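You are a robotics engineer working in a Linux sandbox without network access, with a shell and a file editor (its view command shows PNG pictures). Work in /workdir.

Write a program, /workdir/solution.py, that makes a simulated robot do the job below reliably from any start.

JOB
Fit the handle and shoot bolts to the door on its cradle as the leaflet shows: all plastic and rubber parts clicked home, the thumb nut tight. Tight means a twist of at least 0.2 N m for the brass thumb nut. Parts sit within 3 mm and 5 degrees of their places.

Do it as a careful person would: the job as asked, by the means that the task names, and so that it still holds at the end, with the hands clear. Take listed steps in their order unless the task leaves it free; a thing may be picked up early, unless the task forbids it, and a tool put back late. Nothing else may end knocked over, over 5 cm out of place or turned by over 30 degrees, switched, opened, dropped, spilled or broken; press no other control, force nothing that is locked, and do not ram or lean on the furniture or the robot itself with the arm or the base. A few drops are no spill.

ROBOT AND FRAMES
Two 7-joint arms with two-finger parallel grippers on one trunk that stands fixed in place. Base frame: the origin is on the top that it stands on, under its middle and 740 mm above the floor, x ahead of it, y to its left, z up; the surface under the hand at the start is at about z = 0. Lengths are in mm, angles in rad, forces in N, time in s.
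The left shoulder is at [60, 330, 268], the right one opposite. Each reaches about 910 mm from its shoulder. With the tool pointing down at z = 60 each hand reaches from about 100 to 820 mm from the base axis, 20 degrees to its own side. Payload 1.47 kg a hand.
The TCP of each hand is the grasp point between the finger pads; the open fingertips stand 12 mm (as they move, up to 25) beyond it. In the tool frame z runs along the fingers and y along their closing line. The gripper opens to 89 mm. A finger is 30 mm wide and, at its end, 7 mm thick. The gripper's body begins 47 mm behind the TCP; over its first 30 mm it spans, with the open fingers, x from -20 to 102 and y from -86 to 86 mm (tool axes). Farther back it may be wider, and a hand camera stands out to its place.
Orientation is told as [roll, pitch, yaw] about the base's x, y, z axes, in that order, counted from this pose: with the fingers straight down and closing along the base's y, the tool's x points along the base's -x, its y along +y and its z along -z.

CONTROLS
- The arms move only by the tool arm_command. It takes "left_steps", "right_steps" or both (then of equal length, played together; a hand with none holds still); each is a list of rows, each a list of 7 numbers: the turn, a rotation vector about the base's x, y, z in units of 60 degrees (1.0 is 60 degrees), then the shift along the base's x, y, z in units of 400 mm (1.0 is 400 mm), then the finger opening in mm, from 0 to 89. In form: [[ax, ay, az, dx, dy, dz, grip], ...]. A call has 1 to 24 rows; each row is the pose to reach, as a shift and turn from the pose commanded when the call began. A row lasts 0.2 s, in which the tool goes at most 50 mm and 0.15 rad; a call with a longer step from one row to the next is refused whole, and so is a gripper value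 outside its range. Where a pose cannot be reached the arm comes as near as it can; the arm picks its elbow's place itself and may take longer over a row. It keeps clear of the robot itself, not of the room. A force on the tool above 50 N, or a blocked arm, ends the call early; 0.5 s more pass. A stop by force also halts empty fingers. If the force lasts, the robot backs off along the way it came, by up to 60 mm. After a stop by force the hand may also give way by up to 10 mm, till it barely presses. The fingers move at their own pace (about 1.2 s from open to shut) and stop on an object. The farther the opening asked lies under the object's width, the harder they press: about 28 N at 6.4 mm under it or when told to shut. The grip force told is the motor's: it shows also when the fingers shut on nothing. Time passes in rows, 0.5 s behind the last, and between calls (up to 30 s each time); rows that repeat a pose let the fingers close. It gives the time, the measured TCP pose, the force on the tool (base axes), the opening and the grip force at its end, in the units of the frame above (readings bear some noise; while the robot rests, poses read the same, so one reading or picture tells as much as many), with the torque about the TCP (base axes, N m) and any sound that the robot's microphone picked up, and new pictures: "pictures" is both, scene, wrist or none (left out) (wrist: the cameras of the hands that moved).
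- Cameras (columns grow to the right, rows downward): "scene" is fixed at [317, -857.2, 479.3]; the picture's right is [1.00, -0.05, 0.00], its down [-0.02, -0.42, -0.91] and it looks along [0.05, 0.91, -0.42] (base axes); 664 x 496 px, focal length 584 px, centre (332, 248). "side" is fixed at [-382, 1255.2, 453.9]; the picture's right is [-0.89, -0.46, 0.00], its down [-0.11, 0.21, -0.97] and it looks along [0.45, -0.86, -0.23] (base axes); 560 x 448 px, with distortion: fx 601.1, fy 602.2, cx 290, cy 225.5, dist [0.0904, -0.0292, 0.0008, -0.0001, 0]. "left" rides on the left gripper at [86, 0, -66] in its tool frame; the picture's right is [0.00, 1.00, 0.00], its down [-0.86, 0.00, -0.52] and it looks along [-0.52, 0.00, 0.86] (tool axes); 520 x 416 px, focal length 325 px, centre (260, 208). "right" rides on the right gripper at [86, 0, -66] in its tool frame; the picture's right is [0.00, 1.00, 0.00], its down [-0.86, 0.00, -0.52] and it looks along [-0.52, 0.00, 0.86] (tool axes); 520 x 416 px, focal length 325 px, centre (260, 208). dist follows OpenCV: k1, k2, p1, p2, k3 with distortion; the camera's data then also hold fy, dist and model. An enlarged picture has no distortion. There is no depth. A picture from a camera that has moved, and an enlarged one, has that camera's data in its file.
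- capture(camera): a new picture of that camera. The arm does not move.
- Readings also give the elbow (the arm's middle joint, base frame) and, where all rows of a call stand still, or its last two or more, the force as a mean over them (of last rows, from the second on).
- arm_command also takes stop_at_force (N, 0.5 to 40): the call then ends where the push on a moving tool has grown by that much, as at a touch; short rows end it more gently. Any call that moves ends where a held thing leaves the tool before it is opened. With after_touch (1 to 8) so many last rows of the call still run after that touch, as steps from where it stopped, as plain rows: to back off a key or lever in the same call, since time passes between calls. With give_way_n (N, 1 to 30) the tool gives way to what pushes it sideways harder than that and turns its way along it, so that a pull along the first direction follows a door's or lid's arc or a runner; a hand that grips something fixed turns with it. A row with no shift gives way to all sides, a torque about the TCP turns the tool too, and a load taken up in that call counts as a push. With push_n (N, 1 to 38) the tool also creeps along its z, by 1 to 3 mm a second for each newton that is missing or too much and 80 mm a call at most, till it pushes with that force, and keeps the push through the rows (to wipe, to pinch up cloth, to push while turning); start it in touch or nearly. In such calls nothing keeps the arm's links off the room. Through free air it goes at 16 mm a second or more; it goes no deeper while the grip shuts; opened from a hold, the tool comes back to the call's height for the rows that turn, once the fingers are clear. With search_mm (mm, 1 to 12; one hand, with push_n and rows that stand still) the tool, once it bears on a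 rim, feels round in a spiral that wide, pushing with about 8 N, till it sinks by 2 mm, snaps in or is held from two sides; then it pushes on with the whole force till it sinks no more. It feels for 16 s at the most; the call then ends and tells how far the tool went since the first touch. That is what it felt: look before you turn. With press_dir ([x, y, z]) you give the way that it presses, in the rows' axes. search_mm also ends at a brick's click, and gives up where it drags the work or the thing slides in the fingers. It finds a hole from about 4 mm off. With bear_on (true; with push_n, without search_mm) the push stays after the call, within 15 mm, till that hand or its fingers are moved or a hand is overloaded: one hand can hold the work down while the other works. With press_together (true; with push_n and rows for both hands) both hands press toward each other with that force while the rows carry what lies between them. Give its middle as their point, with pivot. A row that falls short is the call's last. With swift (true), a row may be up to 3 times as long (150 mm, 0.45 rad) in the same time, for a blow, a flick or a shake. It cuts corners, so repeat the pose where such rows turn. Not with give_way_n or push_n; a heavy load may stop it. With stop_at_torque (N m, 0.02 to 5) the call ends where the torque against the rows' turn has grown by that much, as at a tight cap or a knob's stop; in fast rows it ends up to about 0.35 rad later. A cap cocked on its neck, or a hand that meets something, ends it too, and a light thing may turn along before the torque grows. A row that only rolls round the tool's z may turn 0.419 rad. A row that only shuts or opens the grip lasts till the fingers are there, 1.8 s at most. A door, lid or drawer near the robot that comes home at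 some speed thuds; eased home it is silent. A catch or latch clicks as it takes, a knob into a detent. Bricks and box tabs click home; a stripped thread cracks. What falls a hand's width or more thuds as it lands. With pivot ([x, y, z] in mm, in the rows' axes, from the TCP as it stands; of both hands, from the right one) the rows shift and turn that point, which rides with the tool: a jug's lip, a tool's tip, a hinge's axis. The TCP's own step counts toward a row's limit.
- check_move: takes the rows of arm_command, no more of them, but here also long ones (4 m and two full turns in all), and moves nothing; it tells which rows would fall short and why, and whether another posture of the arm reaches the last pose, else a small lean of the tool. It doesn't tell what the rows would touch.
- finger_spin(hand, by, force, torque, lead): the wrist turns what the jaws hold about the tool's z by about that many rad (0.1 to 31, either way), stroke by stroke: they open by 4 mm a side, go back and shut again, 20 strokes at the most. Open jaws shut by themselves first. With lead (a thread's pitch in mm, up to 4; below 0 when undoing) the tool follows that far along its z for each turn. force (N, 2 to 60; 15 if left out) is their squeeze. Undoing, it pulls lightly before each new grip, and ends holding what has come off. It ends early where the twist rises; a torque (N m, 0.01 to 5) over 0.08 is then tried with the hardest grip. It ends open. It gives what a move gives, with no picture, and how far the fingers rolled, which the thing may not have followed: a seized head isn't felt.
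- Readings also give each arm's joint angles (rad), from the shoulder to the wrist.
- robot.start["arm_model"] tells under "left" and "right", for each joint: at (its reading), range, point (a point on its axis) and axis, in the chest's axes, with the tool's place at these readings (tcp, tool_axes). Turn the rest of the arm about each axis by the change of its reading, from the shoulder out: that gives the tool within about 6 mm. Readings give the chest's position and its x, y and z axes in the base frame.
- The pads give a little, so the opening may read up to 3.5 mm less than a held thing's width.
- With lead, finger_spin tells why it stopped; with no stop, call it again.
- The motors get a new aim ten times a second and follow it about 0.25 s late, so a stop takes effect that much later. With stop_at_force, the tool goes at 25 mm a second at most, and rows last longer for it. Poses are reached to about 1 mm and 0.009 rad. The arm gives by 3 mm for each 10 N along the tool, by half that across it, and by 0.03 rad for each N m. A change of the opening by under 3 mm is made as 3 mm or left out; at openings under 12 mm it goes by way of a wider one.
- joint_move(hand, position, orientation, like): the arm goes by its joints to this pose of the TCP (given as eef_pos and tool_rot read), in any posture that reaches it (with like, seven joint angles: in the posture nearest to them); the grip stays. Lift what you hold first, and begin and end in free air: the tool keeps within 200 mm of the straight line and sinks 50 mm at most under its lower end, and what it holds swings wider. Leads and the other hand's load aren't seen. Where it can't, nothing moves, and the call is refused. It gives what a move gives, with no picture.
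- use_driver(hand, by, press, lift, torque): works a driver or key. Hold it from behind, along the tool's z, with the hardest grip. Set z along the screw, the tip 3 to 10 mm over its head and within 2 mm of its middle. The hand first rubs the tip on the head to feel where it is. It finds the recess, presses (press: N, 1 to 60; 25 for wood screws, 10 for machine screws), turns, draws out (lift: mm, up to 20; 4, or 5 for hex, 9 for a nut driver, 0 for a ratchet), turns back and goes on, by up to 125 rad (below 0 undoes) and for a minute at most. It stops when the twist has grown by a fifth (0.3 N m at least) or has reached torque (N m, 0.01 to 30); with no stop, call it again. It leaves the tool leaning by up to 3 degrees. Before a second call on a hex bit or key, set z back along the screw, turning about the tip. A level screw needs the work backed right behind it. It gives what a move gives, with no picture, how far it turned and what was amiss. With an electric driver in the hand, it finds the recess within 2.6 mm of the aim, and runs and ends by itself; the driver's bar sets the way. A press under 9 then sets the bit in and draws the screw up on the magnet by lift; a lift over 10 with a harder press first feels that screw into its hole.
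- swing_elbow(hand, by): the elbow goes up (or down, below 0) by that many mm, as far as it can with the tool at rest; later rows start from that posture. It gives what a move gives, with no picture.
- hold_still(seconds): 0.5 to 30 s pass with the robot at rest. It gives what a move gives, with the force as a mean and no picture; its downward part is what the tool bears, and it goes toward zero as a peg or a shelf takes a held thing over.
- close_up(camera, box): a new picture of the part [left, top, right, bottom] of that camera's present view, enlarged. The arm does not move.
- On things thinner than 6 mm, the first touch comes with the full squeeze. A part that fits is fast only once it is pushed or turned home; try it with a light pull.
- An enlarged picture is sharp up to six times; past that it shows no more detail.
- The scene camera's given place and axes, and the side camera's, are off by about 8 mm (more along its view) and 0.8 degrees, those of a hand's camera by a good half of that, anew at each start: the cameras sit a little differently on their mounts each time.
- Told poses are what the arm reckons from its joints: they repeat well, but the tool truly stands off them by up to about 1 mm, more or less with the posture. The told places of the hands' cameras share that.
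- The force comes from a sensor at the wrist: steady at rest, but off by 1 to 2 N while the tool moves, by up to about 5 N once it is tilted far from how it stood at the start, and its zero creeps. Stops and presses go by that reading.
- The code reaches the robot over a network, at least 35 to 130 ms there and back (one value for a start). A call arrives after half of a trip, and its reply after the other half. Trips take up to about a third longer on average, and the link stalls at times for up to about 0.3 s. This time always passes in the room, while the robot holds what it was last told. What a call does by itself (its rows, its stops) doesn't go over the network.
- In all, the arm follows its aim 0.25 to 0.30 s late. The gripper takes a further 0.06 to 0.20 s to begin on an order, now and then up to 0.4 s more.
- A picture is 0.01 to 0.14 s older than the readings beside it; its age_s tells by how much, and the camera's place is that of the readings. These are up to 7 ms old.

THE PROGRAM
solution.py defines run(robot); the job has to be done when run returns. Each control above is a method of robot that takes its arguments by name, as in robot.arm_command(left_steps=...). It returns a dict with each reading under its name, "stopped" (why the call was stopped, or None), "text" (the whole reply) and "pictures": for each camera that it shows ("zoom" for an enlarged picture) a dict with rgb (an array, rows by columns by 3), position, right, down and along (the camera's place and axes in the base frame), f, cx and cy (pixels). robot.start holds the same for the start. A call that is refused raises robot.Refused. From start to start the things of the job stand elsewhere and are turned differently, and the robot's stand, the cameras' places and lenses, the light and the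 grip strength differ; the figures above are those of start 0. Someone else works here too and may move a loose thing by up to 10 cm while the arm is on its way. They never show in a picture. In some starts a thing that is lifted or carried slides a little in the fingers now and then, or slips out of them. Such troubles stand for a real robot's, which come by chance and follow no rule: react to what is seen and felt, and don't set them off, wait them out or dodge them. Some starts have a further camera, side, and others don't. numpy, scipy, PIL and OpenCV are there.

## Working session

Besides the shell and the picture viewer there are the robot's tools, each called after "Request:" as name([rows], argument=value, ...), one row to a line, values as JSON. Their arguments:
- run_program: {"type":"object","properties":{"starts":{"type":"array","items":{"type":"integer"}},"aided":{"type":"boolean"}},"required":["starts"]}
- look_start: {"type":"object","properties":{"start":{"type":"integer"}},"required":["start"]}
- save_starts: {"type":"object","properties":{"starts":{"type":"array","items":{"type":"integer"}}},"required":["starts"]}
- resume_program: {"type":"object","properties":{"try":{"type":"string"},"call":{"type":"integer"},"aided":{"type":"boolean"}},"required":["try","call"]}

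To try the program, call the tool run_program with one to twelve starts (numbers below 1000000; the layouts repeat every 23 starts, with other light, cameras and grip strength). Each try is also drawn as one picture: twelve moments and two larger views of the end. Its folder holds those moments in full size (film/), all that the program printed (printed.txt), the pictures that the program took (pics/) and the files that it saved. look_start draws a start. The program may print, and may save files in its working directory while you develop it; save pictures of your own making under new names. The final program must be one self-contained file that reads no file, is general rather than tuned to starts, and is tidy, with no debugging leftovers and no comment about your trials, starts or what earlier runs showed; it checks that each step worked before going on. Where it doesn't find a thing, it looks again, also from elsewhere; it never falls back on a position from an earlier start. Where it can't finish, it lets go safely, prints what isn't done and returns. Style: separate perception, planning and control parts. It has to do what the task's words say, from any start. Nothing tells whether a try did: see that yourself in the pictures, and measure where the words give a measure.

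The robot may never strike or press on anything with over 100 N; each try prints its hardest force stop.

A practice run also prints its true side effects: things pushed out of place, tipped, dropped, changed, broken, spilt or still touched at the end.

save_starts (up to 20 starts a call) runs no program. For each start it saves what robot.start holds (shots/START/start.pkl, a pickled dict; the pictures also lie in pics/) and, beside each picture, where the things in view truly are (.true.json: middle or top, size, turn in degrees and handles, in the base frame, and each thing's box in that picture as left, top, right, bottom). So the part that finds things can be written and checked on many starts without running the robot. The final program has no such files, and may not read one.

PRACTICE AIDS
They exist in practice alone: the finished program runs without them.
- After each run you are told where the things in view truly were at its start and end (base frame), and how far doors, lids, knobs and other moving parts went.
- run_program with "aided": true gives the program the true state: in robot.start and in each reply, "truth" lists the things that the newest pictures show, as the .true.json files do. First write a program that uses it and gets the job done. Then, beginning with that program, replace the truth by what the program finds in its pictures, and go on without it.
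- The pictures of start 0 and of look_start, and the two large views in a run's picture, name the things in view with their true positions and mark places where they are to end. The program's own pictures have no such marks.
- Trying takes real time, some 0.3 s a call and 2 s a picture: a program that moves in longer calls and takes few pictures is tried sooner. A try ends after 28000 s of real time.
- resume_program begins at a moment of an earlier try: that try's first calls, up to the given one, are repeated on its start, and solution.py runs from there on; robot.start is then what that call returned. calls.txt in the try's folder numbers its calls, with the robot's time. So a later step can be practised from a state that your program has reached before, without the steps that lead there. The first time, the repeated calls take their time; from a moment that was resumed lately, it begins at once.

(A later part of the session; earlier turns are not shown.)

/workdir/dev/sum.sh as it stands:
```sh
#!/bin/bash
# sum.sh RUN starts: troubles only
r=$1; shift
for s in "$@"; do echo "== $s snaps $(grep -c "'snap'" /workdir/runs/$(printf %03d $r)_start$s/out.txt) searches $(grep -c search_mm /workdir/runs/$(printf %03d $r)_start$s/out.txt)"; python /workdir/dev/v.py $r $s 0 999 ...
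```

Request:
run_program(starts=[41,42,49,50,51,52])

```text
start 41: the program ran to its end; ended at 1232 s after 707 calls; force stops 0; side effects: none; picture: runs/041_start41/film.png
truly, at the start (base frame, mm): door handle middle [483.0, -38.0, 43.0], turned 163.0 degrees; loft door panel middle [454.0, -375.0, 13.0], turned -90.0 degrees; bolt crank middle [462.0, -121.0, 8.0], turned 72.0 degrees; shoot bolt middle [306.0, -67.0, 19.0], turned -14.0 degrees; shoot bolt middle [295.0, -112.0, 19.0], turned -14.0 degrees; spindle washer middle [426.0, -654.0, 23.0], turned -89.0 degrees; spindle bush middle [63.0, -760.0, 7.0], turned -81.0 degrees; push-on clip middle [243.0, -789.0, 20.0], turned 59.0 degrees; door buffer middle [556.0, -717.0, 8.0], turned -86.0 degrees; push-on clip middle [107.0, -585.0, 6.0], turned 127.0 degrees; door buffer middle [246.0, -870.0, 8.0], turned 31.0 degrees; bolt guide middle [158.0, -545.0, 7.0], turned -112.0 degrees; bolt guide middle [456.0, -592.0, 7.0], turned -1.0 degrees; bolt guide middle [126.0, -460.0, 7.0], turned 41.0 degrees; bolt guide middle [47.0, -663.0, 7.0], turned 15.0 degrees; brass thumb nut middle [237.0, -476.0, 19.0], turned 89.0 degrees
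truly, at the end (base frame, mm): door handle middle [260.0, -406.0, 55.0], turned -90.0 degrees; loft door panel middle [280.0, -375.0, 65.0], turned -90.0 degrees; bolt crank middle [261.0, -375.0, 74.0], turned 91.0 degrees; shoot bolt middle [281.0, -469.0, 72.0], turned -90.0 degrees; shoot bolt middle [241.0, -281.0, 72.0], turned 90.0 degrees; spindle washer middle [261.0, -375.0, 83.0], turned -91.0 degrees; spindle bush middle [261.0, -375.0, 59.0], turned 46.0 degrees; push-on clip middle [281.0, -374.0, 80.0], turned 149.0 degrees; door buffer middle [322.0, -525.0, 69.0], turned -135.0 degrees; push-on clip middle [241.0, -375.0, 80.0], turned 128.0 degrees; door buffer middle [322.0, -225.0, 69.0], turned -169.0 degrees; bolt guide middle [281.0, -515.0, 73.0], turned -90.0 degrees; bolt guide middle [241.0, -305.0, 73.0], turned -89.0 degrees; bolt guide middle [281.0, -445.0, 73.0], turned -90.0 degrees; bolt guide middle [241.0, -235.0, 73.0], turned -90.0 degrees; brass thumb nut middle [260.0, -375.0, 91.0], turned 115.0 degrees

END calls 707 sim 1232.1 real 1628 cpu 147

start 42: the program ran to its end; ended at 1291 s after 737 calls; force stops 0; side effects: none; picture: runs/041_start42/film.png
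truly, at the start (base frame, mm): door handle middle [568.0, 458.0, 43.0], turned -180.0 degrees; loft door panel middle [439.0, 151.0, 13.0], turned -88.0 degrees; bolt crank middle [206.0, 462.0, 8.0], turned 8.0 degrees; shoot bolt middle [398.0, 447.0, 19.0], turned -7.0 degrees; shoot bolt middle [393.0, 401.0, 19.0], turned -7.0 degrees; spindle washer middle [453.0, -151.0, 23.0], turned -89.0 degrees; spindle bush middle [416.0, -95.0, 7.0], turned -88.0 degrees; push-on clip middle [302.0, 13.0, 18.0], turned -8.0 degrees; door buffer middle [150.0, -117.0, 8.0], turned 161.0 degrees; push-on clip middle [419.0, -331.0, 6.0], turned -83.0 degrees; door buffer middle [495.0, -69.0, 8.0], turned 89.0 degrees; bolt guide middle [164.0, 126.0, 7.0], turned 158.0 degrees; bolt guide middle [531.0, -255.0, 7.0], turned 160.0 degrees; bolt guide middle [90.0, 87.0, 7.0], turned 31.0 degrees; bolt guide middle [46.0, -92.0, 7.0], turned 162.0 degrees; brass thumb nut middle [309.0, -325.0, 7.0], turned 170.0 degrees
truly, at the end (base frame, mm): door handle middle [260.0, 94.0, 55.0], turned -90.0 degrees; loft door panel middle [279.0, 126.0, 65.0], turned -90.0 degrees; bolt crank middle [260.0, 126.0, 74.0], turned -90.0 degrees; shoot bolt middle [240.0, 220.0, 72.0], turned 90.0 degrees; shoot bolt middle [280.0, 31.0, 72.0], turned -90.0 degrees; spindle washer middle [260.0, 126.0, 83.0], turned -165.0 degrees; spindle bush middle [260.0, 126.0, 59.0], turned -118.0 degrees; push-on clip middle [240.0, 126.0, 80.0], turned 56.0 degrees; door buffer middle [321.0, -24.0, 69.0], turned 36.0 degrees; push-on clip middle [280.0, 125.0, 80.0], turned 35.0 degrees; door buffer middle [321.0, 276.0, 69.0], turned -168.0 degrees; bolt guide middle [280.0, 56.0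, 73.0], turned -90.0 degrees; bolt guide middle [240.0, 196.0, 73.0], turned -89.0 degrees; bolt guide middle [240.0, 266.0, 73.0], turned -90.0 degrees; bolt guide middle [280.0, -14.0, 73.0], turned 90.0 degrees; brass thumb nut middle [260.0, 125.0, 91.0], turned 91.0 degrees

END calls 737 sim 1291.4 real 1610 cpu 160

start 49: the program ran to its end; ended at 1130 s after 642 calls; force stops 0; side effects: none; picture: runs/041_start49/film.png
truly, at the start (base frame, mm): door handle middle [541.0, 484.0, 43.0], turned -56.0 degrees; loft door panel middle [445.0, 77.0, 13.0], turned -92.0 degrees; bolt crank middle [557.0, 379.0, 8.0], turned 17.0 degrees; shoot bolt middle [253.0, 423.0, 19.0], turned -8.0 degrees; shoot bolt middle [246.0, 378.0, 19.0], turned -8.0 degrees; spindle washer middle [432.0, -170.0, 23.0], turned -90.0 degrees; spindle bush middle [275.0, -384.0, 7.0], turned 129.0 degrees; push-on clip middle [289.0, -271.0, 20.0], turned -27.0 degrees; door buffer middle [411.0, -363.0, 8.0], turned 159.0 degrees; push-on clip middle [175.0, -301.0, 6.0], turned -57.0 degrees; door buffer middle [256.0, -334.0, 8.0], turned 80.0 degrees; bolt guide middle [557.0, -189.0, 7.0], turned 117.0 degrees; bolt guide middle [131.0, 121.0, 7.0], turned -99.0 degrees; bolt guide middle [112.0, -7.0, 7.0], turned -156.0 degrees; bolt guide middle [573.0, -239.0, 7.0], turned 92.0 degrees; brass thumb nut middle [140.0, -107.0, 7.0], turned 164.0 degrees
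truly, at the end (base frame, mm): door handle middle [260.0, 44.0, 55.0], turned -90.0 degrees; loft door panel middle [279.0, 75.0, 65.0], turned -90.0 degrees; bolt crank middle [260.0, 75.0, 74.0], turned -91.0 degrees; shoot bolt middle [240.0, 170.0, 72.0], turned 90.0 degrees; shoot bolt middle [281.0, -19.0, 72.0], turned -90.0 degrees; spindle washer middle [260.0, 75.0, 83.0], turned -90.0 degrees; spindle bush middle [260.0, 75.0, 59.0], turned 96.0 degrees; push-on clip middle [280.0, 75.0, 80.0], turned 61.0 degrees; door buffer middle [322.0, -75.0, 69.0], turned -14.0 degrees; push-on clip middle [240.0, 76.0, 80.0], turned -85.0 degrees; door buffer middle [321.0, 225.0, 69.0], turned -146.0 degrees; bolt guide middle [240.0, 215.0, 73.0], turned 90.0 degrees; bolt guide middle [280.0, 5.0, 73.0], turned 90.0 degrees; bolt guide middle [281.0, -65.0, 73.0], turned -90.0 degrees; bolt guide middle [240.0, 145.0, 73.0], turned 90.0 degrees; brass thumb nut middle [260.0, 75.0, 91.0], turned 102.0 degrees

END calls 642 sim 1129.5 real 1442 cpu 143

start 50: the program ran to its end; ended at 1076 s after 643 calls; force stops 0; side effects: none; picture: runs/041_start50/film.png
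truly, at the start (base frame, mm): door handle middle [465.0, -91.0, 43.0], turned -101.0 degrees; loft door panel middle [446.0, -357.0, 13.0], turned -89.0 degrees; shoot bolt middle [310.0, -28.0, 19.0], turned 6.0 degrees; shoot bolt middle [315.0, -74.0, 19.0], turned 6.0 degrees; spindle washer middle [410.0, -636.0, 23.0], turned -90.0 degrees; spindle bush middle [525.0, -764.0, 7.0], turned -118.0 degrees; push-on clip middle [162.0, -697.0, 6.0], turned 87.0 degrees; door buffer middle [100.0, -764.0, 8.0], turned 108.0 degrees; push-on clip middle [483.0, -602.0, 6.0], turned -141.0 degrees; door buffer middle [357.0, -589.0, 8.0], turned -173.0 degrees; bolt guide middle [333.0, -826.0, 7.0], turned -52.0 degrees; bolt guide middle [414.0, -596.0, 7.0], turned 65.0 degrees; bolt guide middle [79.0, -598.0, 7.0], turned -136.0 degrees; bolt guide middle [20.0, -491.0, 7.0], turned -101.0 degrees; brass thumb nut middle [291.0, -521.0, 19.0], turned 144.0 degrees; round punch middle [387.0, 90.0, 28.0], turned -90.0 degrees
truly, at the end (base frame, mm): door handle middle [260.0, -406.0, 55.0], turned -91.0 degrees; loft door panel middle [279.0, -374.0, 65.0], turned -90.0 degrees; bolt crank middle [261.0, -375.0, 74.0], turned 90.0 degrees; shoot bolt middle [241.0, -280.0, 72.0], turned 90.0 degrees; shoot bolt middle [281.0, -469.0, 72.0], turned -90.0 degrees; spindle washer middle [261.0, -374.0, 83.0], turned -45.0 degrees; spindle bush middle [261.0, -374.0, 59.0], turned 21.0 degrees; push-on clip middle [281.0, -375.0, 80.0], turned -167.0 degrees; door buffer middle [322.0, -524.0, 69.0], turned -167.0 degrees; push-on clip middle [241.0, -374.0, 80.0], turned 158.0 degrees; door buffer middle [322.0, -224.0, 69.0], turned 147.0 degrees; bolt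 guide middle [241.0, -234.0, 73.0], turned -90.0 degrees; bolt guide middle [281.0, -444.0, 73.0], turned -89.0 degrees; bolt guide middle [281.0, -514.0, 73.0], turned -90.0 degrees; bolt guide middle [241.0, -304.0, 73.0], turned -91.0 degrees; board of door fittings middle [319.0, -689.0, 14.0], turned -90.0 degrees

END calls 643 sim 1076.1 real 1436 cpu 117

start 51: the program ran to its end; ended at 1125 s after 666 calls; force stops 0; side effects: none; picture: runs/041_start51/film.png
truly, at the start (base frame, mm): door handle middle [468.0, -45.0, 43.0], turned 94.0 degrees; loft door panel middle [454.0, -348.0, 13.0], turned -92.0 degrees; bolt crank middle [68.0, -101.0, 8.0], turned 112.0 degrees; shoot bolt middle [267.0, -66.0, 19.0], turned -1.0 degrees; shoot bolt middle [266.0, -112.0, 19.0], turned -1.0 degrees; spindle washer middle [410.0, -636.0, 23.0], turned -90.0 degrees; spindle bush middle [135.0, -667.0, 7.0], turned -103.0 degrees; push-on clip middle [430.0, -807.0, 6.0], turned 95.0 degrees; door buffer middle [166.0, -534.0, 8.0], turned 46.0 degrees; push-on clip middle [452.0, -566.0, 6.0], turned -116.0 degrees; door buffer middle [531.0, -685.0, 8.0], turned 160.0 degrees; bolt guide middle [59.0, -490.0, 7.0], turned -139.0 degrees; bolt guide middle [49.0, -600.0, 7.0], turned -142.0 degrees; bolt guide middle [120.0, -468.0, 7.0], turned -7.0 degrees; bolt guide middle [35.0, -691.0, 7.0], turned -4.0 degrees; brass thumb nut middle [315.0, -474.0, 19.0], turned -119.0 degrees
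truly, at the end (base frame, mm): door handle middle [260.0, -406.0, 55.0], turned -91.0 degrees; loft door panel middle [279.0, -375.0, 65.0], turned -90.0 degrees; bolt crank middle [260.0, -374.0, 74.0], turned 88.0 degrees; shoot bolt middle [241.0, -280.0, 72.0], turned 90.0 degrees; shoot bolt middle [281.0, -469.0, 72.0], turned -90.0 degrees; spindle washer middle [261.0, -374.0, 83.0], turned -106.0 degrees; spindle bush middle [261.0, -375.0, 60.0], turned 74.0 degrees; push-on clip middle [240.0, -374.0, 80.0], turned -176.0 degrees; door buffer middle [322.0, -525.0, 69.0], turned 57.0 degrees; push-on clip middle [280.0, -375.0, 80.0], turned -59.0 degrees; door buffer middle [321.0, -225.0, 69.0], turned 0.0 degrees; bolt guide middle [281.0, -445.0, 73.0], turned -90.0 degrees; bolt guide middle [281.0, -515.0, 73.0], turned 90.0 degrees; bolt guide middle [241.0, -305.0, 73.0], turned -91.0 degrees; bolt guide middle [240.0, -235.0, 73.0], turned -90.0 degrees; brass thumb nut middle [260.0, -375.0, 91.0], turned 12.0 degrees

END calls 666 sim 1124.8 real 1460 cpu 140

start 52: the program ran to its end; ended at 569 s after 424 calls; force stops 0; side effects: none; picture: runs/041_start52/film.png
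truly, at the start (base frame, mm): door handle middle [486.0, 272.0, 43.0], turned 116.0 degrees; loft door panel middle [449.0, 23.0, 13.0], turned -89.0 degrees; bolt crank middle [124.0, 235.0, 8.0], turned 40.0 degrees; shoot bolt middle [315.0, 317.0, 19.0], turned -4.0 degrees; shoot bolt middle [311.0, 272.0, 19.0], turned -4.0 degrees; spindle washer middle [393.0, -234.0, 23.0], turned -91.0 degrees; spindle bush middle [176.0, 51.0, 7.0], turned -125.0 degrees; push-on clip middle [237.0, 50.0, 18.0], turned -94.0 degrees; door buffer middle [491.0, -195.0, 8.0], turned -67.0 degrees; push-on clip middle [582.0, -336.0, 6.0], turned 1.0 degrees; door buffer middle [117.0, -173.0, 8.0], turned 110.0 degrees; bolt guide middle [364.0, -456.0, 7.0], turned 118.0 degrees; bolt guide middle [514.0, -341.0, 7.0], turned 56.0 degrees; bolt guide middle [175.0, -91.0, 10.0], turned 163.0 degrees; bolt guide middle [224.0, -452.0, 7.0], turned -160.0 degrees; brass thumb nut middle [279.0, -233.0, 21.0], turned 134.0 degrees
truly, at the end (base frame, mm): door handle middle [260.0, -7.0, 55.0], turned -90.0 degrees; loft door panel middle [279.0, 25.0, 65.0], turned -90.0 degrees; bolt crank middle [165.0, 345.0, 8.0], turned 70.0 degrees; shoot bolt middle [315.0, 317.0, 19.0], turned -4.0 degrees; shoot bolt middle [311.0, 272.0, 19.0], turned -4.0 degrees; spindle washer middle [393.0, -234.0, 23.0], turned -91.0 degrees; spindle bush middle [260.0, 25.0, 60.0], turned -110.0 degrees; push-on clip middle [110.0, 128.0, 6.0], turned -126.0 degrees; door buffer middle [491.0, -195.0, 8.0], turned -67.0 degrees; push-on clip middle [582.0, -336.0, 6.0], turned 1.0 degrees; door buffer middle [117.0, -173.0, 8.0], turned 110.0 degrees; bolt guide middle [364.0, -456.0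, 7.0], turned 118.0 degrees; bolt guide middle [514.0, -341.0, 7.0], turned 56.0 degrees; bolt guide middle [175.0, -91.0, 10.0], turned 163.0 degrees; bolt guide middle [224.0, -452.0, 7.0], turned -160.0 degrees; brass thumb nut middle [279.0, -233.0, 21.0], turned 134.0 degrees

END calls 424 sim 568.5 real 684 cpu 112
```

```bash
cd /workdir; bash dev/sum.sh 41 52 50; tail -5 runs/041_start50/printed.txt; echo; tail -30 runs/041_start52/printed.txt
```

```text
== 52 snaps 1 searches 0
124 the fingers did not shut on the clip as they should
129   < inspect False 4.6s
323 == make_room crank@[124.6 233.7 0.0 y130.5 t0.2] (B[260.2 25.9 66.0 y-0.0 t0.0])
330 == make_room crank@[124.5 233.6 0.1 y130.5 t0.3] (B[260.2 25.9 66.0 y-0.0 t0.0])
330   < shove (left [128.4 270.4 30.7 y-100.4 t138.3] [-0.0, -40.0, 0.0] False) 6.9s
344 the left hand did not get there: row 4 (row 4: the arm would meet the robot's body; short by 22.0 mm and 0.0 rad)
348 == make_room crank@[124.9 235.4 0.1 y130.5 t0.1] (B[260.2 25.9 66.0 y-0.0 t0.0])
348   < shove (left [111.4 195.6 30.3 y-128.8 t148.2] [20.0, 34.6, 0.0] False) 6.6s
372 == make_room crank@[143.0 263.8 0.0 y149.9 t0.1] (B[260.2 25.9 66.0 y-0.0 t0.0])
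372   < shove (left [140.2 237.5 29.0 y-15.0 t133.8] [23.3, 86.9, 0.0] False) 6.5s
398 no camera can be brought to see [167. 354.   8.]
403 no camera can be brought to see [350.  64.   0.]
408 no camera can be brought to see [ 350. -196.    0.]
414 no camera can be brought to see [ 350. -456.    0.]
419 no camera can be brought to see [350. 324.   0.]
425 no camera can be brought to see [274. -86.   0.]
430 no camera can be brought to see [274. 134.   0.]
436 no camera can be brought to see [ 170. -426.    0.]
441 no camera can be brought to see [ 170. -206.    0.]
446 no camera can be brought to see [170.  14.   0.]
452 no camera can be brought to see [170. 234.   0.]
457 no camera can be brought to see [170. 424.   0.]
463 no camera can be brought to see [ 480. -426.    0.]
468 no camera can be brought to see [ 480. -206.    0.]
474 no camera can be brought to see [480.  14.   0.]
479 no camera can be brought to see [480. 234.   0.]
485 no camera can be brought to see [480. 424.   0.]
490 no camera can be brought to see [ 120. -496.    0.]
496 no camera can be brought to see [ 120. -286.    0.]
501 no camera can be brought to see [120. -76.   0.]
506 no camera can be brought to see [120. 134.   0.]
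512 no camera can be brought to see [120. 344.   0.]
517 no camera can be brought to see [ 340. -496.    0.]
523 no camera can be brought to see [ 340. -286.    0.]
528 no camera can be brought to see [340. -76.   0.]
534 no camera can be brought to see [340. 134.   0.]
539 no camera can be brought to see [340. 344.   0.]
545 no camera can be brought to see [ 560. -496.    0.]
550 no camera can be brought to see [ 560. -286.    0.]
556 no camera can be brought to see [560. -76.   0.]
561 no camera can be brought to see [560. 134.   0.]
567 no camera can be brought to see [560. 344.   0.]
567 no crank was found
568 the left hand did not get there: row 1 (row 1: the arm would meet the robot's body; short by 30.0 mm and 0.0 rad)
568 NOT DONE: put the crank on the spindle; put the shoot bolts on their pins; click the clips home; click the guides home; put the washer on; tighten
== 50 snaps 9 searches 4
239 the fingers did not shut on the bush as they should
243   < inspect False 3.5s
692   < lower False 0.0s
910 the thumb nut resists 0.31 N m, 0.6 mm above its seat

END calls 643 sim 1076.1 real 1436 cpu 117


END calls 424 sim 568.5 real 684 cpu 112
```

View /workdir/runs/041_start52/film.png

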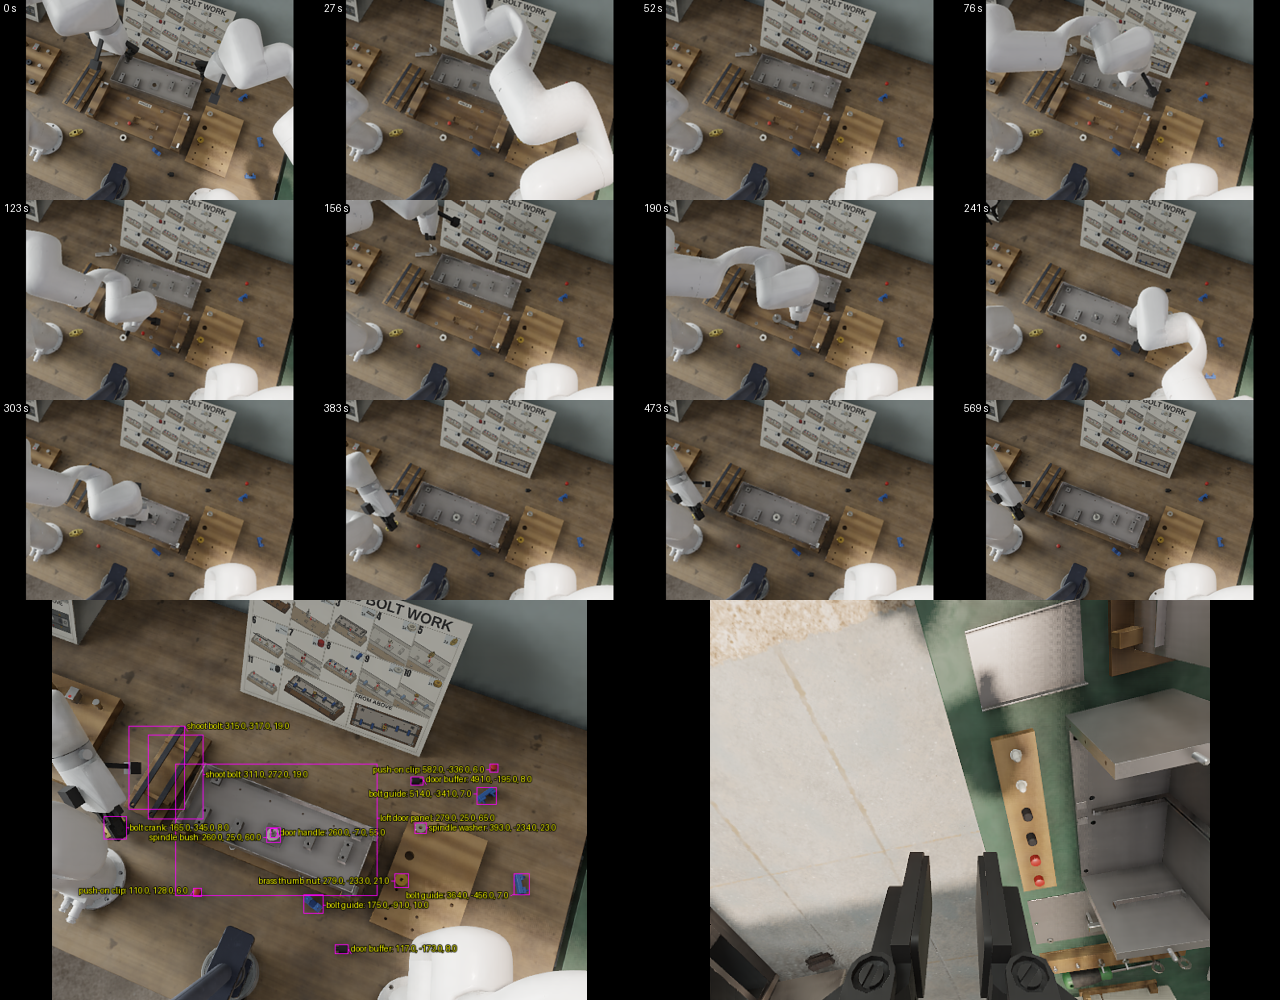

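```bash
cd /workdir && python dev/v.py 41 52 318 404 2 | cut -c1-230 | head -150
```

```text
#199 t318.6 arm_c {'push_n': 37, 'give_way_n': 2} l 259.6,23.8,91.2 0.0,0.002,-1.836 F-1.4,1.3,36.0 g14.0/3  {'heard': 'snap'}
#200 t320.4 arm_c  l 259.4,23.4,91.6 -0.017,0.021,-1.836 F-0.6,0.1,1.4 g15.5/0 STOP 3 (left hand): the held thing left the tool
#201 t321.4 arm_c  l 259.5,23.5,146.4 -0.017,0.021,-1.836 F-0.1,-0.1,0.1 g16.0/0
321 done: click the bush home
321 == fit_parts crank (B[260.2 25.9 66.0 y-0.0 t0.0])
321 == inspect crank@[122.9 233.5 0.0 y129.5 t0.1]
#202 t323.4 joint  l 94.9,205.9,126.0 0.004,0.55,-2.356 F-0.7,0.3,-0.1 g16.0/0
  > pose_from_one Fit([124.6 233.7 0.0 y130.5 t0.2] s0.80 n230) f095 share (1.00) misfit 2.2
  < journey (inf None None) 0.6s
323 == make_room crank@[124.6 233.7 0.0 y130.5 t0.2] (B[260.2 25.9 66.0 y-0.0 t0.0])
323 == inspect crank@[124.6 233.7 0.0 y130.5 t0.2]
#204 t325.4 joint  l 96.4,206.4,125.8 0.001,0.548,-2.355 F-0.7,0.2,0.0 g16.0/0
  > pose_from_one Fit([124.5 233.6 0.1 y130.5 t0.3] s0.77 n245) f096 share (1.00) misfit 0.1
#206 t329.8 joint  l 124.9,166.5,112.4 0.002,-0.354,1.569 F-0.4,0.4,0.1 g16.0/0
  > pose_from_two Fit([124.5 233.4 1.6 y130.3 t1.4] s0.64 n697) f097 f098 share (1.00 0.56) misfit 1.9
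  < journey (inf None None) 0.3s
330 == make_room crank@[124.5 233.6 0.1 y130.5 t0.3] (B[260.2 25.9 66.0 y-0.0 t0.0])
330 == shove crank@[124.5 233.6 0.1 y130.5 t0.3]
330   < shove (left [128.4 270.4 30.7 y-100.4 t138.3] [-0.0, -40.0, 0.0] False) 6.9s
#208 t340.6 joint  l 219.0,192.4,155.7 0.288,-0.674,1.391 F0.1,0.5,0.1 g16.0/0
#209 t342.0 arm_c  l 142.3,258.5,96.8 0.277,-0.682,1.394 F-0.1,0.3,0.2 g16.0/0  {'left hand out of reach, approached as far as the arm can': "row 4 (row 4: the arm would meet the robot's body; short by 22.0 mm and 0.0 rad)"}
#210 t343.4 arm_c  l 219.6,192.2,155.1 0.29,-0.675,1.389 F0.0,0.7,0.1 g16.0/0
#211 t344.4 arm_c  l 218.9,192.4,210.7 0.284,-0.672,1.391 F-0.1,0.5,0.2 g16.0/0
344 the left hand did not get there: row 4 (row 4: the arm would meet the robot's body; short by 22.0 mm and 0.0 rad)
344 == inspect crank@[124.5 233.6 0.1 y130.5 t0.3]
#212 t346.0 joint  l 124.0,166.8,113.0 -0.002,-0.352,1.573 F0.0,0.5,0.1 g16.0/0
  > pose_from_one Fit([124.9 235.4 0.1 y130.5 t0.1] s0.69 n408) f099 share (0.52) misfit 1.8
#214 t347.9 joint  l 185.0,199.4,183.0 -0.002,-0.05,2.62 F0.2,-0.3,-0.1 g16.0/0
  > pose_from_two Fit([125.0 234.0 1.1 y130.5 t0.6] s0.65 n829) f100 f101 share (0.55 1.00) misfit 1.9
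  < journey (inf None None) 0.2s
348 == make_room crank@[124.9 235.4 0.1 y130.5 t0.1] (B[260.2 25.9 66.0 y-0.0 t0.0])
348 == shove crank@[124.9 235.4 0.1 y130.5 t0.1]
348   < shove (left [111.4 195.6 30.3 y-128.8 t148.2] [20.0, 34.6, 0.0] False) 6.6s
#216 t359.4 joint  l 111.7,195.6,85.7 0.466,-0.319,0.894 F0.2,0.4,0.5 g16.0/0
#217 t360.7 arm_c  l 111.6,195.9,85.7 0.466,-0.319,0.896 F0.2,0.4,0.4 g0.0/22
#218 t363.7 arm_c {saf: 5} l 111.4,195.9,29.7 0.466,-0.316,0.89 F0.0,0.3,0.2 g0.0/23
#219 t366.1 arm_c {saf: 6} l 132.3,232.8,30.2 0.466,-0.314,0.89 F0.0,0.3,0.2 g0.0/23
#220 t366.9 arm_c  l 131.5,229.9,30.0 0.466,-0.316,0.89 F0.0,0.4,0.1 g0.0/23
#221 t368.1 arm_c  l 131.0,230.5,85.7 0.464,-0.314,0.89 F0.1,0.6,0.3 g0.0/23
368 == inspect crank@[145.7 272.6 0.1 y130.5 t0.1]
#222 t370.0 joint  l 179.4,214.2,112.8 0.002,-0.351,2.092 F0.1,0.3,0.2 g0.0/22
  > pose_from_one Fit([143.0 263.8 0.0 y149.9 t0.1] s0.74 n407) f102 share (0.67) misfit 18.6
#224 t372.2 joint  l 211.1,290.1,111.7 0.002,-0.351,-2.873 F0.8,-0.6,0.4 g0.0/23
  > pose_from_two Fit([144.0 262.3 1.5 y149.9 t0.3] s0.69 n818) f103 f104 share (0.67 0.94) misfit 2.4
  < journey (inf None None) 0.3s
372 == make_room crank@[143.0 263.8 0.0 y149.9 t0.1] (B[260.2 25.9 66.0 y-0.0 t0.0])
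372 == shove crank@[143.0 263.8 0.0 y149.9 t0.1]
372   < shove (left [140.2 237.5 29.0 y-15.0 t133.8] [23.3, 86.9, 0.0] False) 6.5s
#226 t383.2 joint  l 140.0,238.0,84.0 0.701,-0.438,2.88 F1.8,-1.1,0.9 g0.0/23
#227 t386.2 arm_c {saf: 5} l 140.4,237.6,28.8 0.7,-0.438,2.879 F1.9,-1.1,1.1 g0.0/22
#228 t390.6 arm_c {saf: 6} l 164.4,327.5,29.8 0.7,-0.44,2.881 F1.5,-1.5,2.2 g0.0/23
#229 t391.5 arm_c  l 163.6,324.0,29.3 0.7,-0.44,2.879 F1.8,-1.1,1.1 g0.0/23
#230 t392.3 arm_c  l 163.5,323.9,34.7 0.7,-0.44,2.879 F1.8,-1.2,1.1 g0.0/23  {'left hand out of reach, approached as far as the arm can': "row 1 (row 1: the arm would meet the robot's body; short by 22.0 mm and 0.0 rad)"}
392 == inspect crank@[167.2 353.9 0.0 y149.9 t0.1]
#231 t393.3 arm_c  l 163.6,323.9,34.6 0.7,-0.44,2.879 F1.8,-1.2,0.9 g0.0/22  {'left hand out of reach, approached as far as the arm can': "row 1 (row 1: the arm would meet the robot's body; short by 30.0 mm and 0.0 rad)"}
#232 t394.1 arm_c  l 163.6,323.9,34.6 0.7,-0.44,2.879 F1.8,-1.3,1.1 g0.0/23
#233 t395.0 arm_c  l 163.6,323.9,34.6 0.7,-0.44,2.879 F1.9,-1.3,1.1 g0.0/23  {'left hand out of reach, approached as far as the arm can': "row 1 (row 1: the arm would meet the robot's body; short by 30.0 mm and 0.0 rad)"}
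#234 t395.9 arm_c  l 163.6,323.9,34.6 0.7,-0.44,2.879 F1.9,-1.1,1.1 g0.0/23
#235 t396.8 arm_c  l 163.6,323.9,34.6 0.7,-0.44,2.879 F1.8,-1.0,1.2 g0.0/23  {'left hand out of reach, approached as far as the arm can': "row 1 (row 1: the arm would meet the robot's body; short by 30.0 mm and 0.0 rad)"}
#236 t397.6 arm_c  l 163.6,323.9,34.6 0.7,-0.44,2.879 F2.1,-1.2,1.1 g0.0/22
398 no camera can be brought to see [167. 354.   8.]
#237 t398.6 arm_c  l 163.6,323.9,34.6 0.7,-0.44,2.879 F2.0,-1.0,1.2 g0.0/23  {'left hand out of reach, approached as far as the arm can': "row 1 (row 1: the arm would meet the robot's body; short by 30.0 mm and 0.0 rad)"}
#238 t399.4 arm_c  l 163.6,323.9,34.6 0.7,-0.44,2.879 F1.9,-1.2,1.2 g0.0/23
#239 t400.4 arm_c  l 163.6,323.9,34.6 0.7,-0.44,2.879 F1.9,-1.1,1.0 g0.0/23  {'left hand out of reach, approached as far as the arm can': "row 1 (row 1: the arm would meet the robot's body; short by 30.0 mm and 0.0 rad)"}
#240 t401.2 arm_c  l 163.6,323.9,34.6 0.7,-0.44,2.879 F1.9,-1.0,1.1 g0.0/22
#241 t402.2 arm_c  l 163.6,323.9,34.6 0.7,-0.44,2.879 F1.8,-1.1,1.1 g0.0/23  {'left hand out of reach, approached as far as the arm can': "row 1 (row 1: the arm would meet the robot's body; short by 30.0 mm and 0.0 rad)"}
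#242 t403.1 arm_c  l 163.6,323.9,34.6 0.7,-0.44,2.879 F1.8,-1.0,1.1 g0.0/23
403 no camera can be brought to see [350.  64.   0.]
  scan 0.0s: bolt 0.68 [311,271,19] t0; bolt 0.69 [315,316,19] t0; guide 0.74 [222,-453,7] t90; guide 0.75 [362,-457,7] t90; guide 0.66 [512,-342,7] t90; clip 0.89 [580,-337,6] t0; thumb nut 0.69 [277,-234,20] t0; ?thumb nut 0.19 
#243 t404.0 arm_c  l 163.6,323.9,34.6 0.7,-0.44,2.879 F1.8,-1.2,1.0 g0.0/22  {'left hand out of reach, approached as far as the arm can': "row 1 (row 1: the arm would meet the robot's body; short by 30.0 mm and 0.0 rad)"}
```

```bash
cd /workdir && cat src/60_control.py src/40_kinematics.py
```

```text
# ======================================================================================
# Control
# ======================================================================================

class Trouble(Exception):
    """A step did not go as planned."""


class Rig:
    """The robot, with its newest readings."""

    def __init__(self, robot):
        self.robot, self.readings = robot, robot.start
        self.hands = [Hand(self, side, name) for side, name in enumerate(("left", "right"))]
        self.clicks = 0  # those that were heard, less those that were heard coming undone
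        self.loss = {}  # where the hands stood when a held thing fell

    def call(self, control, **arguments):
        try:
            self.readings = getattr(self.robot, control)(**arguments)
        except self.robot.Refused as refusal:
            raise Trouble(f"{control} was refused: {refusal}") from None
        heard = str(self.readings.get("heard"))
        self.clicks += heard.count("snap") + heard.count("click") - heard.count("pop")
        if "left the tool" in str(self.readings["stopped"]):
            self.loss = {hand: hand.pose for hand in self.hands}
        return self.readings

    def play(self, paths, **options):
        """Runs rows that take each hand through its poses; tells why they were stopped."""
        steps = {hand.name + "_steps": hand.rows(path) for hand, path in paths.items()}
        reply = self.call("arm_command", **steps, **options)
        short = {what: why for what, why in reply.items() if "out of reach" in what}
        for hand, path in paths.items():
            if any(hand.name in what for what in short) and distance(hand.pose, path[-1]) > 8:
                hand.beyond.append(path[-1])
        return reply["stopped"] or next(iter(short.values()), None)

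    def move(self, targets, stride=45.0, rest=0, **options):
        """Takes hands straight to their targets, by so many mm a row, and rests for some rows."""
        steps = {hand: difference(target, hand.pose) for hand, target in targets.items()}
        count = int(np.ceil(max(max(np.linalg.norm(s[:3]) / 0.14, np.linalg.norm(s[3:]) / stride, 1)
                                for s in steps.values())))
        calls = int(np.ceil(count / (24 - rest)))
        count = int(np.ceil(count / calls))
        shares = np.minimum(np.arange(1, count + rest + 1) / count, 1) / calls
        for _ in range(calls):
            paths = {hand: [moved(hand.pose, step * share) for share in shares] for hand, step in steps.items()}
            stopped = self.play(paths, **options)
            if stopped:
                return stopped
        return None


class Hand:
    """One arm with its gripper and its camera."""

    def __init__(self, rig, side, name):
        self.rig, self.side, self.name = rig, side, name
        start = rig.readings
        chest = pose(np.array(start["chest axes"]).T, start["chest position"])
        self.kinematics = Kinematics(start["arm_model"][name], chest)
        self.opening = min(self.gap, 89.0)
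        self.lens = View(start["pictures"][name], name)
        self.mount = inverse(self.pose) @ self.lens.told
        self.correction = np.eye(4)
        self.parked = False
        self.beyond = []  # poses that the arm would not go to

    def _reading(self, key):
        return self.rig.readings[f"{self.name}_{key}"]

    @property
    def pose(self):
        return pose(Rotation.from_euler("xyz", self._reading("tool_rot")).as_matrix() @ TOOL_DOWN,
                    self._reading("eef_pos"))

    @property
    def joints(self):
        return np.array(self._reading("joint angles"))

    @property
    def gap(self):
        return self._reading("finger_gap")

    @property
    def force(self):
        return np.array(self._reading("force"))

    @property
    def twist(self):
        return float(self.pose[:3, 2] @ self._reading("wrist_torque"))

    def holds(self, width):
        return max(width - 6, 1.5) < self.gap < width + 2.5

    def rows(self, path):
        scale = np.repeat([PI / 3, 400.0], 3)
        return [[*map(float, difference(T, self.pose) / scale), float(self.opening)] for T in path]

    def move(self, target, **options):
        return self.rig.move({self: target}, **options)

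    def reach(self, target, **options):
        """A straight move that has to arrive, or else is taken back."""
        start = self.pose
        if distance(start, target) > 1.5:
            stopped = self.move(target, **options)
            if distance(self.pose, target) > (3 if stopped else 8):
                self.move(start, stride=30)
                raise Trouble(f"the {self.name} hand did not get there: {stopped}")

    def rise(self, height):
        """Goes straight up, and on where only a change of its load has stopped it."""
        top = shifted(self.pose, height * Z)
        if "left the tool" in (self.move(top, stride=30) or ""):
            self.move(top, stride=30)

    def jaws(self, opening):
        if abs(opening - self.opening) > 2:
            self.opening = opening
            self.rig.play({self: [self.pose]})

    def bear_down(self, rows, **options):
        """Pushes straight down for some rows."""
        return self.rig.play({self: [self.pose] * rows}, press_dir=[0, 0, -1], **options)

    def change_push(self, newtons):
        """Presses down so much harder, or less, making up for how the arm yields: upward and outward."""
        outward = unit((self.pose[:3, 3] - self.kinematics.shoulder) * (1, 1, 0))
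        self.move(shifted(self.pose, -newtons * (0.25 * outward + 0.5 * Z)), stride=7 if newtons < 0 else 2)

    def _swing(self, target, joints):
        orientation = Rotation.from_matrix(target[:3, :3] @ TOOL_DOWN).as_euler("xyz")
        stopped = self.rig.call("joint_move", hand=self.name, position=target[:3, 3].tolist(),
                                orientation=orientation.tolist(), like=joints.tolist())["stopped"]
        if stopped:
            raise Trouble(f"the {self.name} arm was stopped: {stopped}")

    def lead(self, tools):
        """Takes the tool through a line of poses that lie close together."""
        path = [self.pose]
        for T in tools:
            step = difference(T, path[-1])
            count = int(max(np.linalg.norm(step[:3]) / 0.12, np.linalg.norm(step[3:]) / 40)) + 1
            path += [moved(path[-1], step * (k + 1) / count) for k in range(count)]
        for k in range(1, len(path), 18):
            rows = path[k:k + 18]
            stopped = self.rig.play({self: rows})
            if distance(self.pose, rows[-1]) > 5:
                reached = int(np.argmin([distance(self.pose, T) for T in path]))
                for T in path[max(reached - 4, 0):max(reached, 1)][::-1]:
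                    self.move(T)
                raise Trouble(f"the {self.name} arm was stopped: {stopped}")

    def follow(self, outward, joints, inward):
        """Takes a planned way. Where the arm won't go by its joints, the tool is led along the same path."""
        self.parked = False
        for T in outward:
            self.reach(T)
        tools = [*self.kinematics.chain(joints)[0][:-1], inward[0]]
        span = np.abs(joints[-1] - joints[0])
        ends = np.linspace(0, len(joints) - 1, int(max(span[0] / 1.1, span[4] / 1.6)) + 2).round().astype(int)
        for first, last in zip(ends, ends[1:]):
            try:
                self._swing(tools[last], joints[last])
            except Trouble:
                if distance(self.pose, tools[first]) > 20:
                    raise
                self.lead(tools[first + 1:last + 1])
        for T in inward:
            self.reach(T)

    def _close_up(self, corner, size):
        box = [*map(float, corner), *map(float, np.minimum(corner + size, self.lens.size))]
        return self.rig.robot.close_up(camera=self.name, box=box)["pictures"]["zoom"]

    def _view(self, picture):
        return View(picture, self.name, self.correction, finger_solids(self.gap).placed(self.pose))

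    def look(self, point, width):
        """An enlarged view that shows so many mm around a point."""
        self.lens.pose = self.pose @ self.mount @ self.correction
        size = self.lens.size * np.clip(width / self.lens.pixel_size(point) / self.lens.size[1], 1 / 6, 1)
        corner = np.clip(self.lens.project(point) - size / 2, 0, self.lens.size - size)
        return self._view(self._close_up(corner, size))

    def overview(self):
        """The camera's whole view, put together from four enlarged tiles of matched brightness."""
        size = self.lens.size / 2
        pictures = [self._close_up(size * corner, size) for corner in ((0, 0), (1, 0), (0, 1), (1, 1))]
        a, b, c, d = (picture["rgb"].astype(np.float32) + 1 for picture in pictures)
        b *= np.median(a[:, -1] / b[:, 0], axis=0)
        c *= np.median(a[-1] / c[0], axis=0)
        d *= np.median(b[-1] / d[0], axis=0)
        return self._view(dict(pictures[0], rgb=np.vstack([np.hstack([a, b]), np.hstack([c, d])])))


# ======================================================================================
# Planning
# ======================================================================================

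class Kinematics:
    """One arm's joints. Postures keep the elbow up: the third joint stays at zero."""

    SOLVED = [0, 1, 3, 4, 5, 6]

    def __init__(self, model, chest):
        self.zero = np.array(model["at"])
        self.limits = np.array(model["range"])
        self.points = apply(chest, model["point"])
        self.axes = unit(np.array(model["axis"]) @ chest[:3, :3].T)
        self.tool = chest @ pose(Rotation.from_matrix(np.array(model["tool_axes"]).T).as_matrix(), model["tcp"])
        self.shoulder = self.points[0]

    def chain(self, joints):
        """Tool poses, and the points and axes of the joints, for rows of joint angles."""
        joints = np.atleast_2d(joints)
        R, p = np.tile(np.eye(3), (len(joints), 1, 1)), np.zeros((len(joints), 3))
        points, axes = [], []
        for point, axis, a in zip(self.points, self.axes, (joints - self.zero).T):
            points.append(R @ point + p)
            axes.append(R @ axis)
            K = np.cross(np.eye(3), axis)
            R = R @ (np.eye(3) + np.sin(a)[:, None, None] * K + (1 - np.cos(a))[:, None, None] * (K @ K))
            p = points[-1] - R @ point
        tools = np.tile(np.eye(4), (len(joints), 1, 1))
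        tools[:, :3, :3], tools[:, :3, 3] = R @ self.tool[:3, :3], R @ self.tool[:3, 3] + p
        return tools, np.stack(points, axis=1), np.stack(axes, axis=1)

    def solve(self, targets):
        """Joint angles for tool poses, and how far each posture keeps from the arm's limits.

        That room is in rad; it is below zero where the pose is out of reach.
        """
        targets = np.reshape(targets, (-1, 4, 4))
        joints = np.tile([0.0, 0.0, 0.0, 2.0, 0.0, 1.2, 0.0], (len(targets), 1))
        wrist = targets[:, :3, 3] - 247 * targets[:, :3, 2] - self.shoulder
        joints[:, 0] = np.arctan2(wrist[:, 1], wrist[:, 0]) * np.sign(self.axes[0, 2])
        tools, _, axes = self.chain(joints)
        twist = Rotation.from_matrix(targets[:, :3, :3] @ tools[:, :3, :3].transpose(0, 2, 1)).as_quat()
        joints[:, 6] = 2 * np.arctan2((twist[:, :3] * axes[:, 6]).sum(axis=1), twist[:, 3])
        for _ in range(16):
            tools, points, axes = self.chain(joints)
            error = np.c_[turn_vector(targets[:, :3, :3] @ tools[:, :3, :3].transpose(0, 2, 1)),
                          (targets[:, :3, 3] - tools[:, :3, 3]) / 300]
            if np.abs(error).max() < 1e-3:
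                break
            J = np.concatenate([axes, np.cross(axes, tools[:, None, :3, 3] - points) / 300], axis=2)[:, self.SOLVED]
            step = np.linalg.solve(J @ J.transpose(0, 2, 1) + 1e-3 * np.eye(6), J @ error[..., None])[..., 0]
            joints[:, self.SOLVED] += step / np.maximum(np.abs(step).max(axis=1, keepdims=True) / 0.5, 1)
        joints[:, [0, 4, 6]] = wrap(joints[:, [0, 4, 6]])
        room = np.minimum(joints - self.limits[:, 0], self.limits[:, 1] - joints) * (1, 1, 1, 2, 1, 1, 1)
        room = np.minimum.reduce([room.min(axis=1), joints[:, 5] - 0.15, joints[:, 3] - 0.6])
        return joints, np.where(np.abs(error).max(axis=1) < 3e-3, room, -1.0)

    def spare(self, joints):
        """How much room the arm leaves to the rest of the robot, for rows of joint angles."""
        tools, points, _ = self.chain(joints)
        limbs = [(points[:, 4] + share * (points[:, 3] - points[:, 4]), 78) for share in (0.2, 0.4, 0.6)]
        limbs += [(points[:, 4], 70), (points[:, 6], 62)]
        limbs += [(tools[:, :3, :3] @ np.array(point, float) + tools[:, :3, 3], radius)
                  for point, radius in (((0, 0, -110), 50), ((0, 0, -20), 70), ((93, 0, -83), 30))]
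        x, y, z = self.shoulder
        posts = [((x, -y, z), 200 * Z, 121), ((x, -y, 0), z * Z, 45),
                 ((0, 0, 0), 70 * Z, 20), ((-60, 0, 0), 600 * Z, 36)]
        column, chest = ((x, y, 0), 200 * Z, 60), ((-10, -260, 200), 520 * Y, 42)
        pairs = [*itertools.product(limbs, posts), (limbs[-1], column), (limbs[3], chest)]
        return np.min([np.linalg.norm(limb - np.clip(limb, start, start + span), axis=1) - radius - girth
                       for (limb, radius), (start, span, girth) in pairs], axis=0)

    def forearm(self, joints):
        """Points on the underside of the forearm and the wrist, for rows of joint angles."""
        points = self.chain(joints)[1]
        line = points[:, 4, None] + (points[:, 3] - points[:, 4])[:, None] * np.array([[0], [0.3], [0.6]])
        hull = np.array([(0, 0, -62), (60, 0, -30), (-60, 0, -30), (0, 60, -30), (0, -60, -30)])
        return (line[:, :, None] + hull).reshape(len(points), -1, 3)
```

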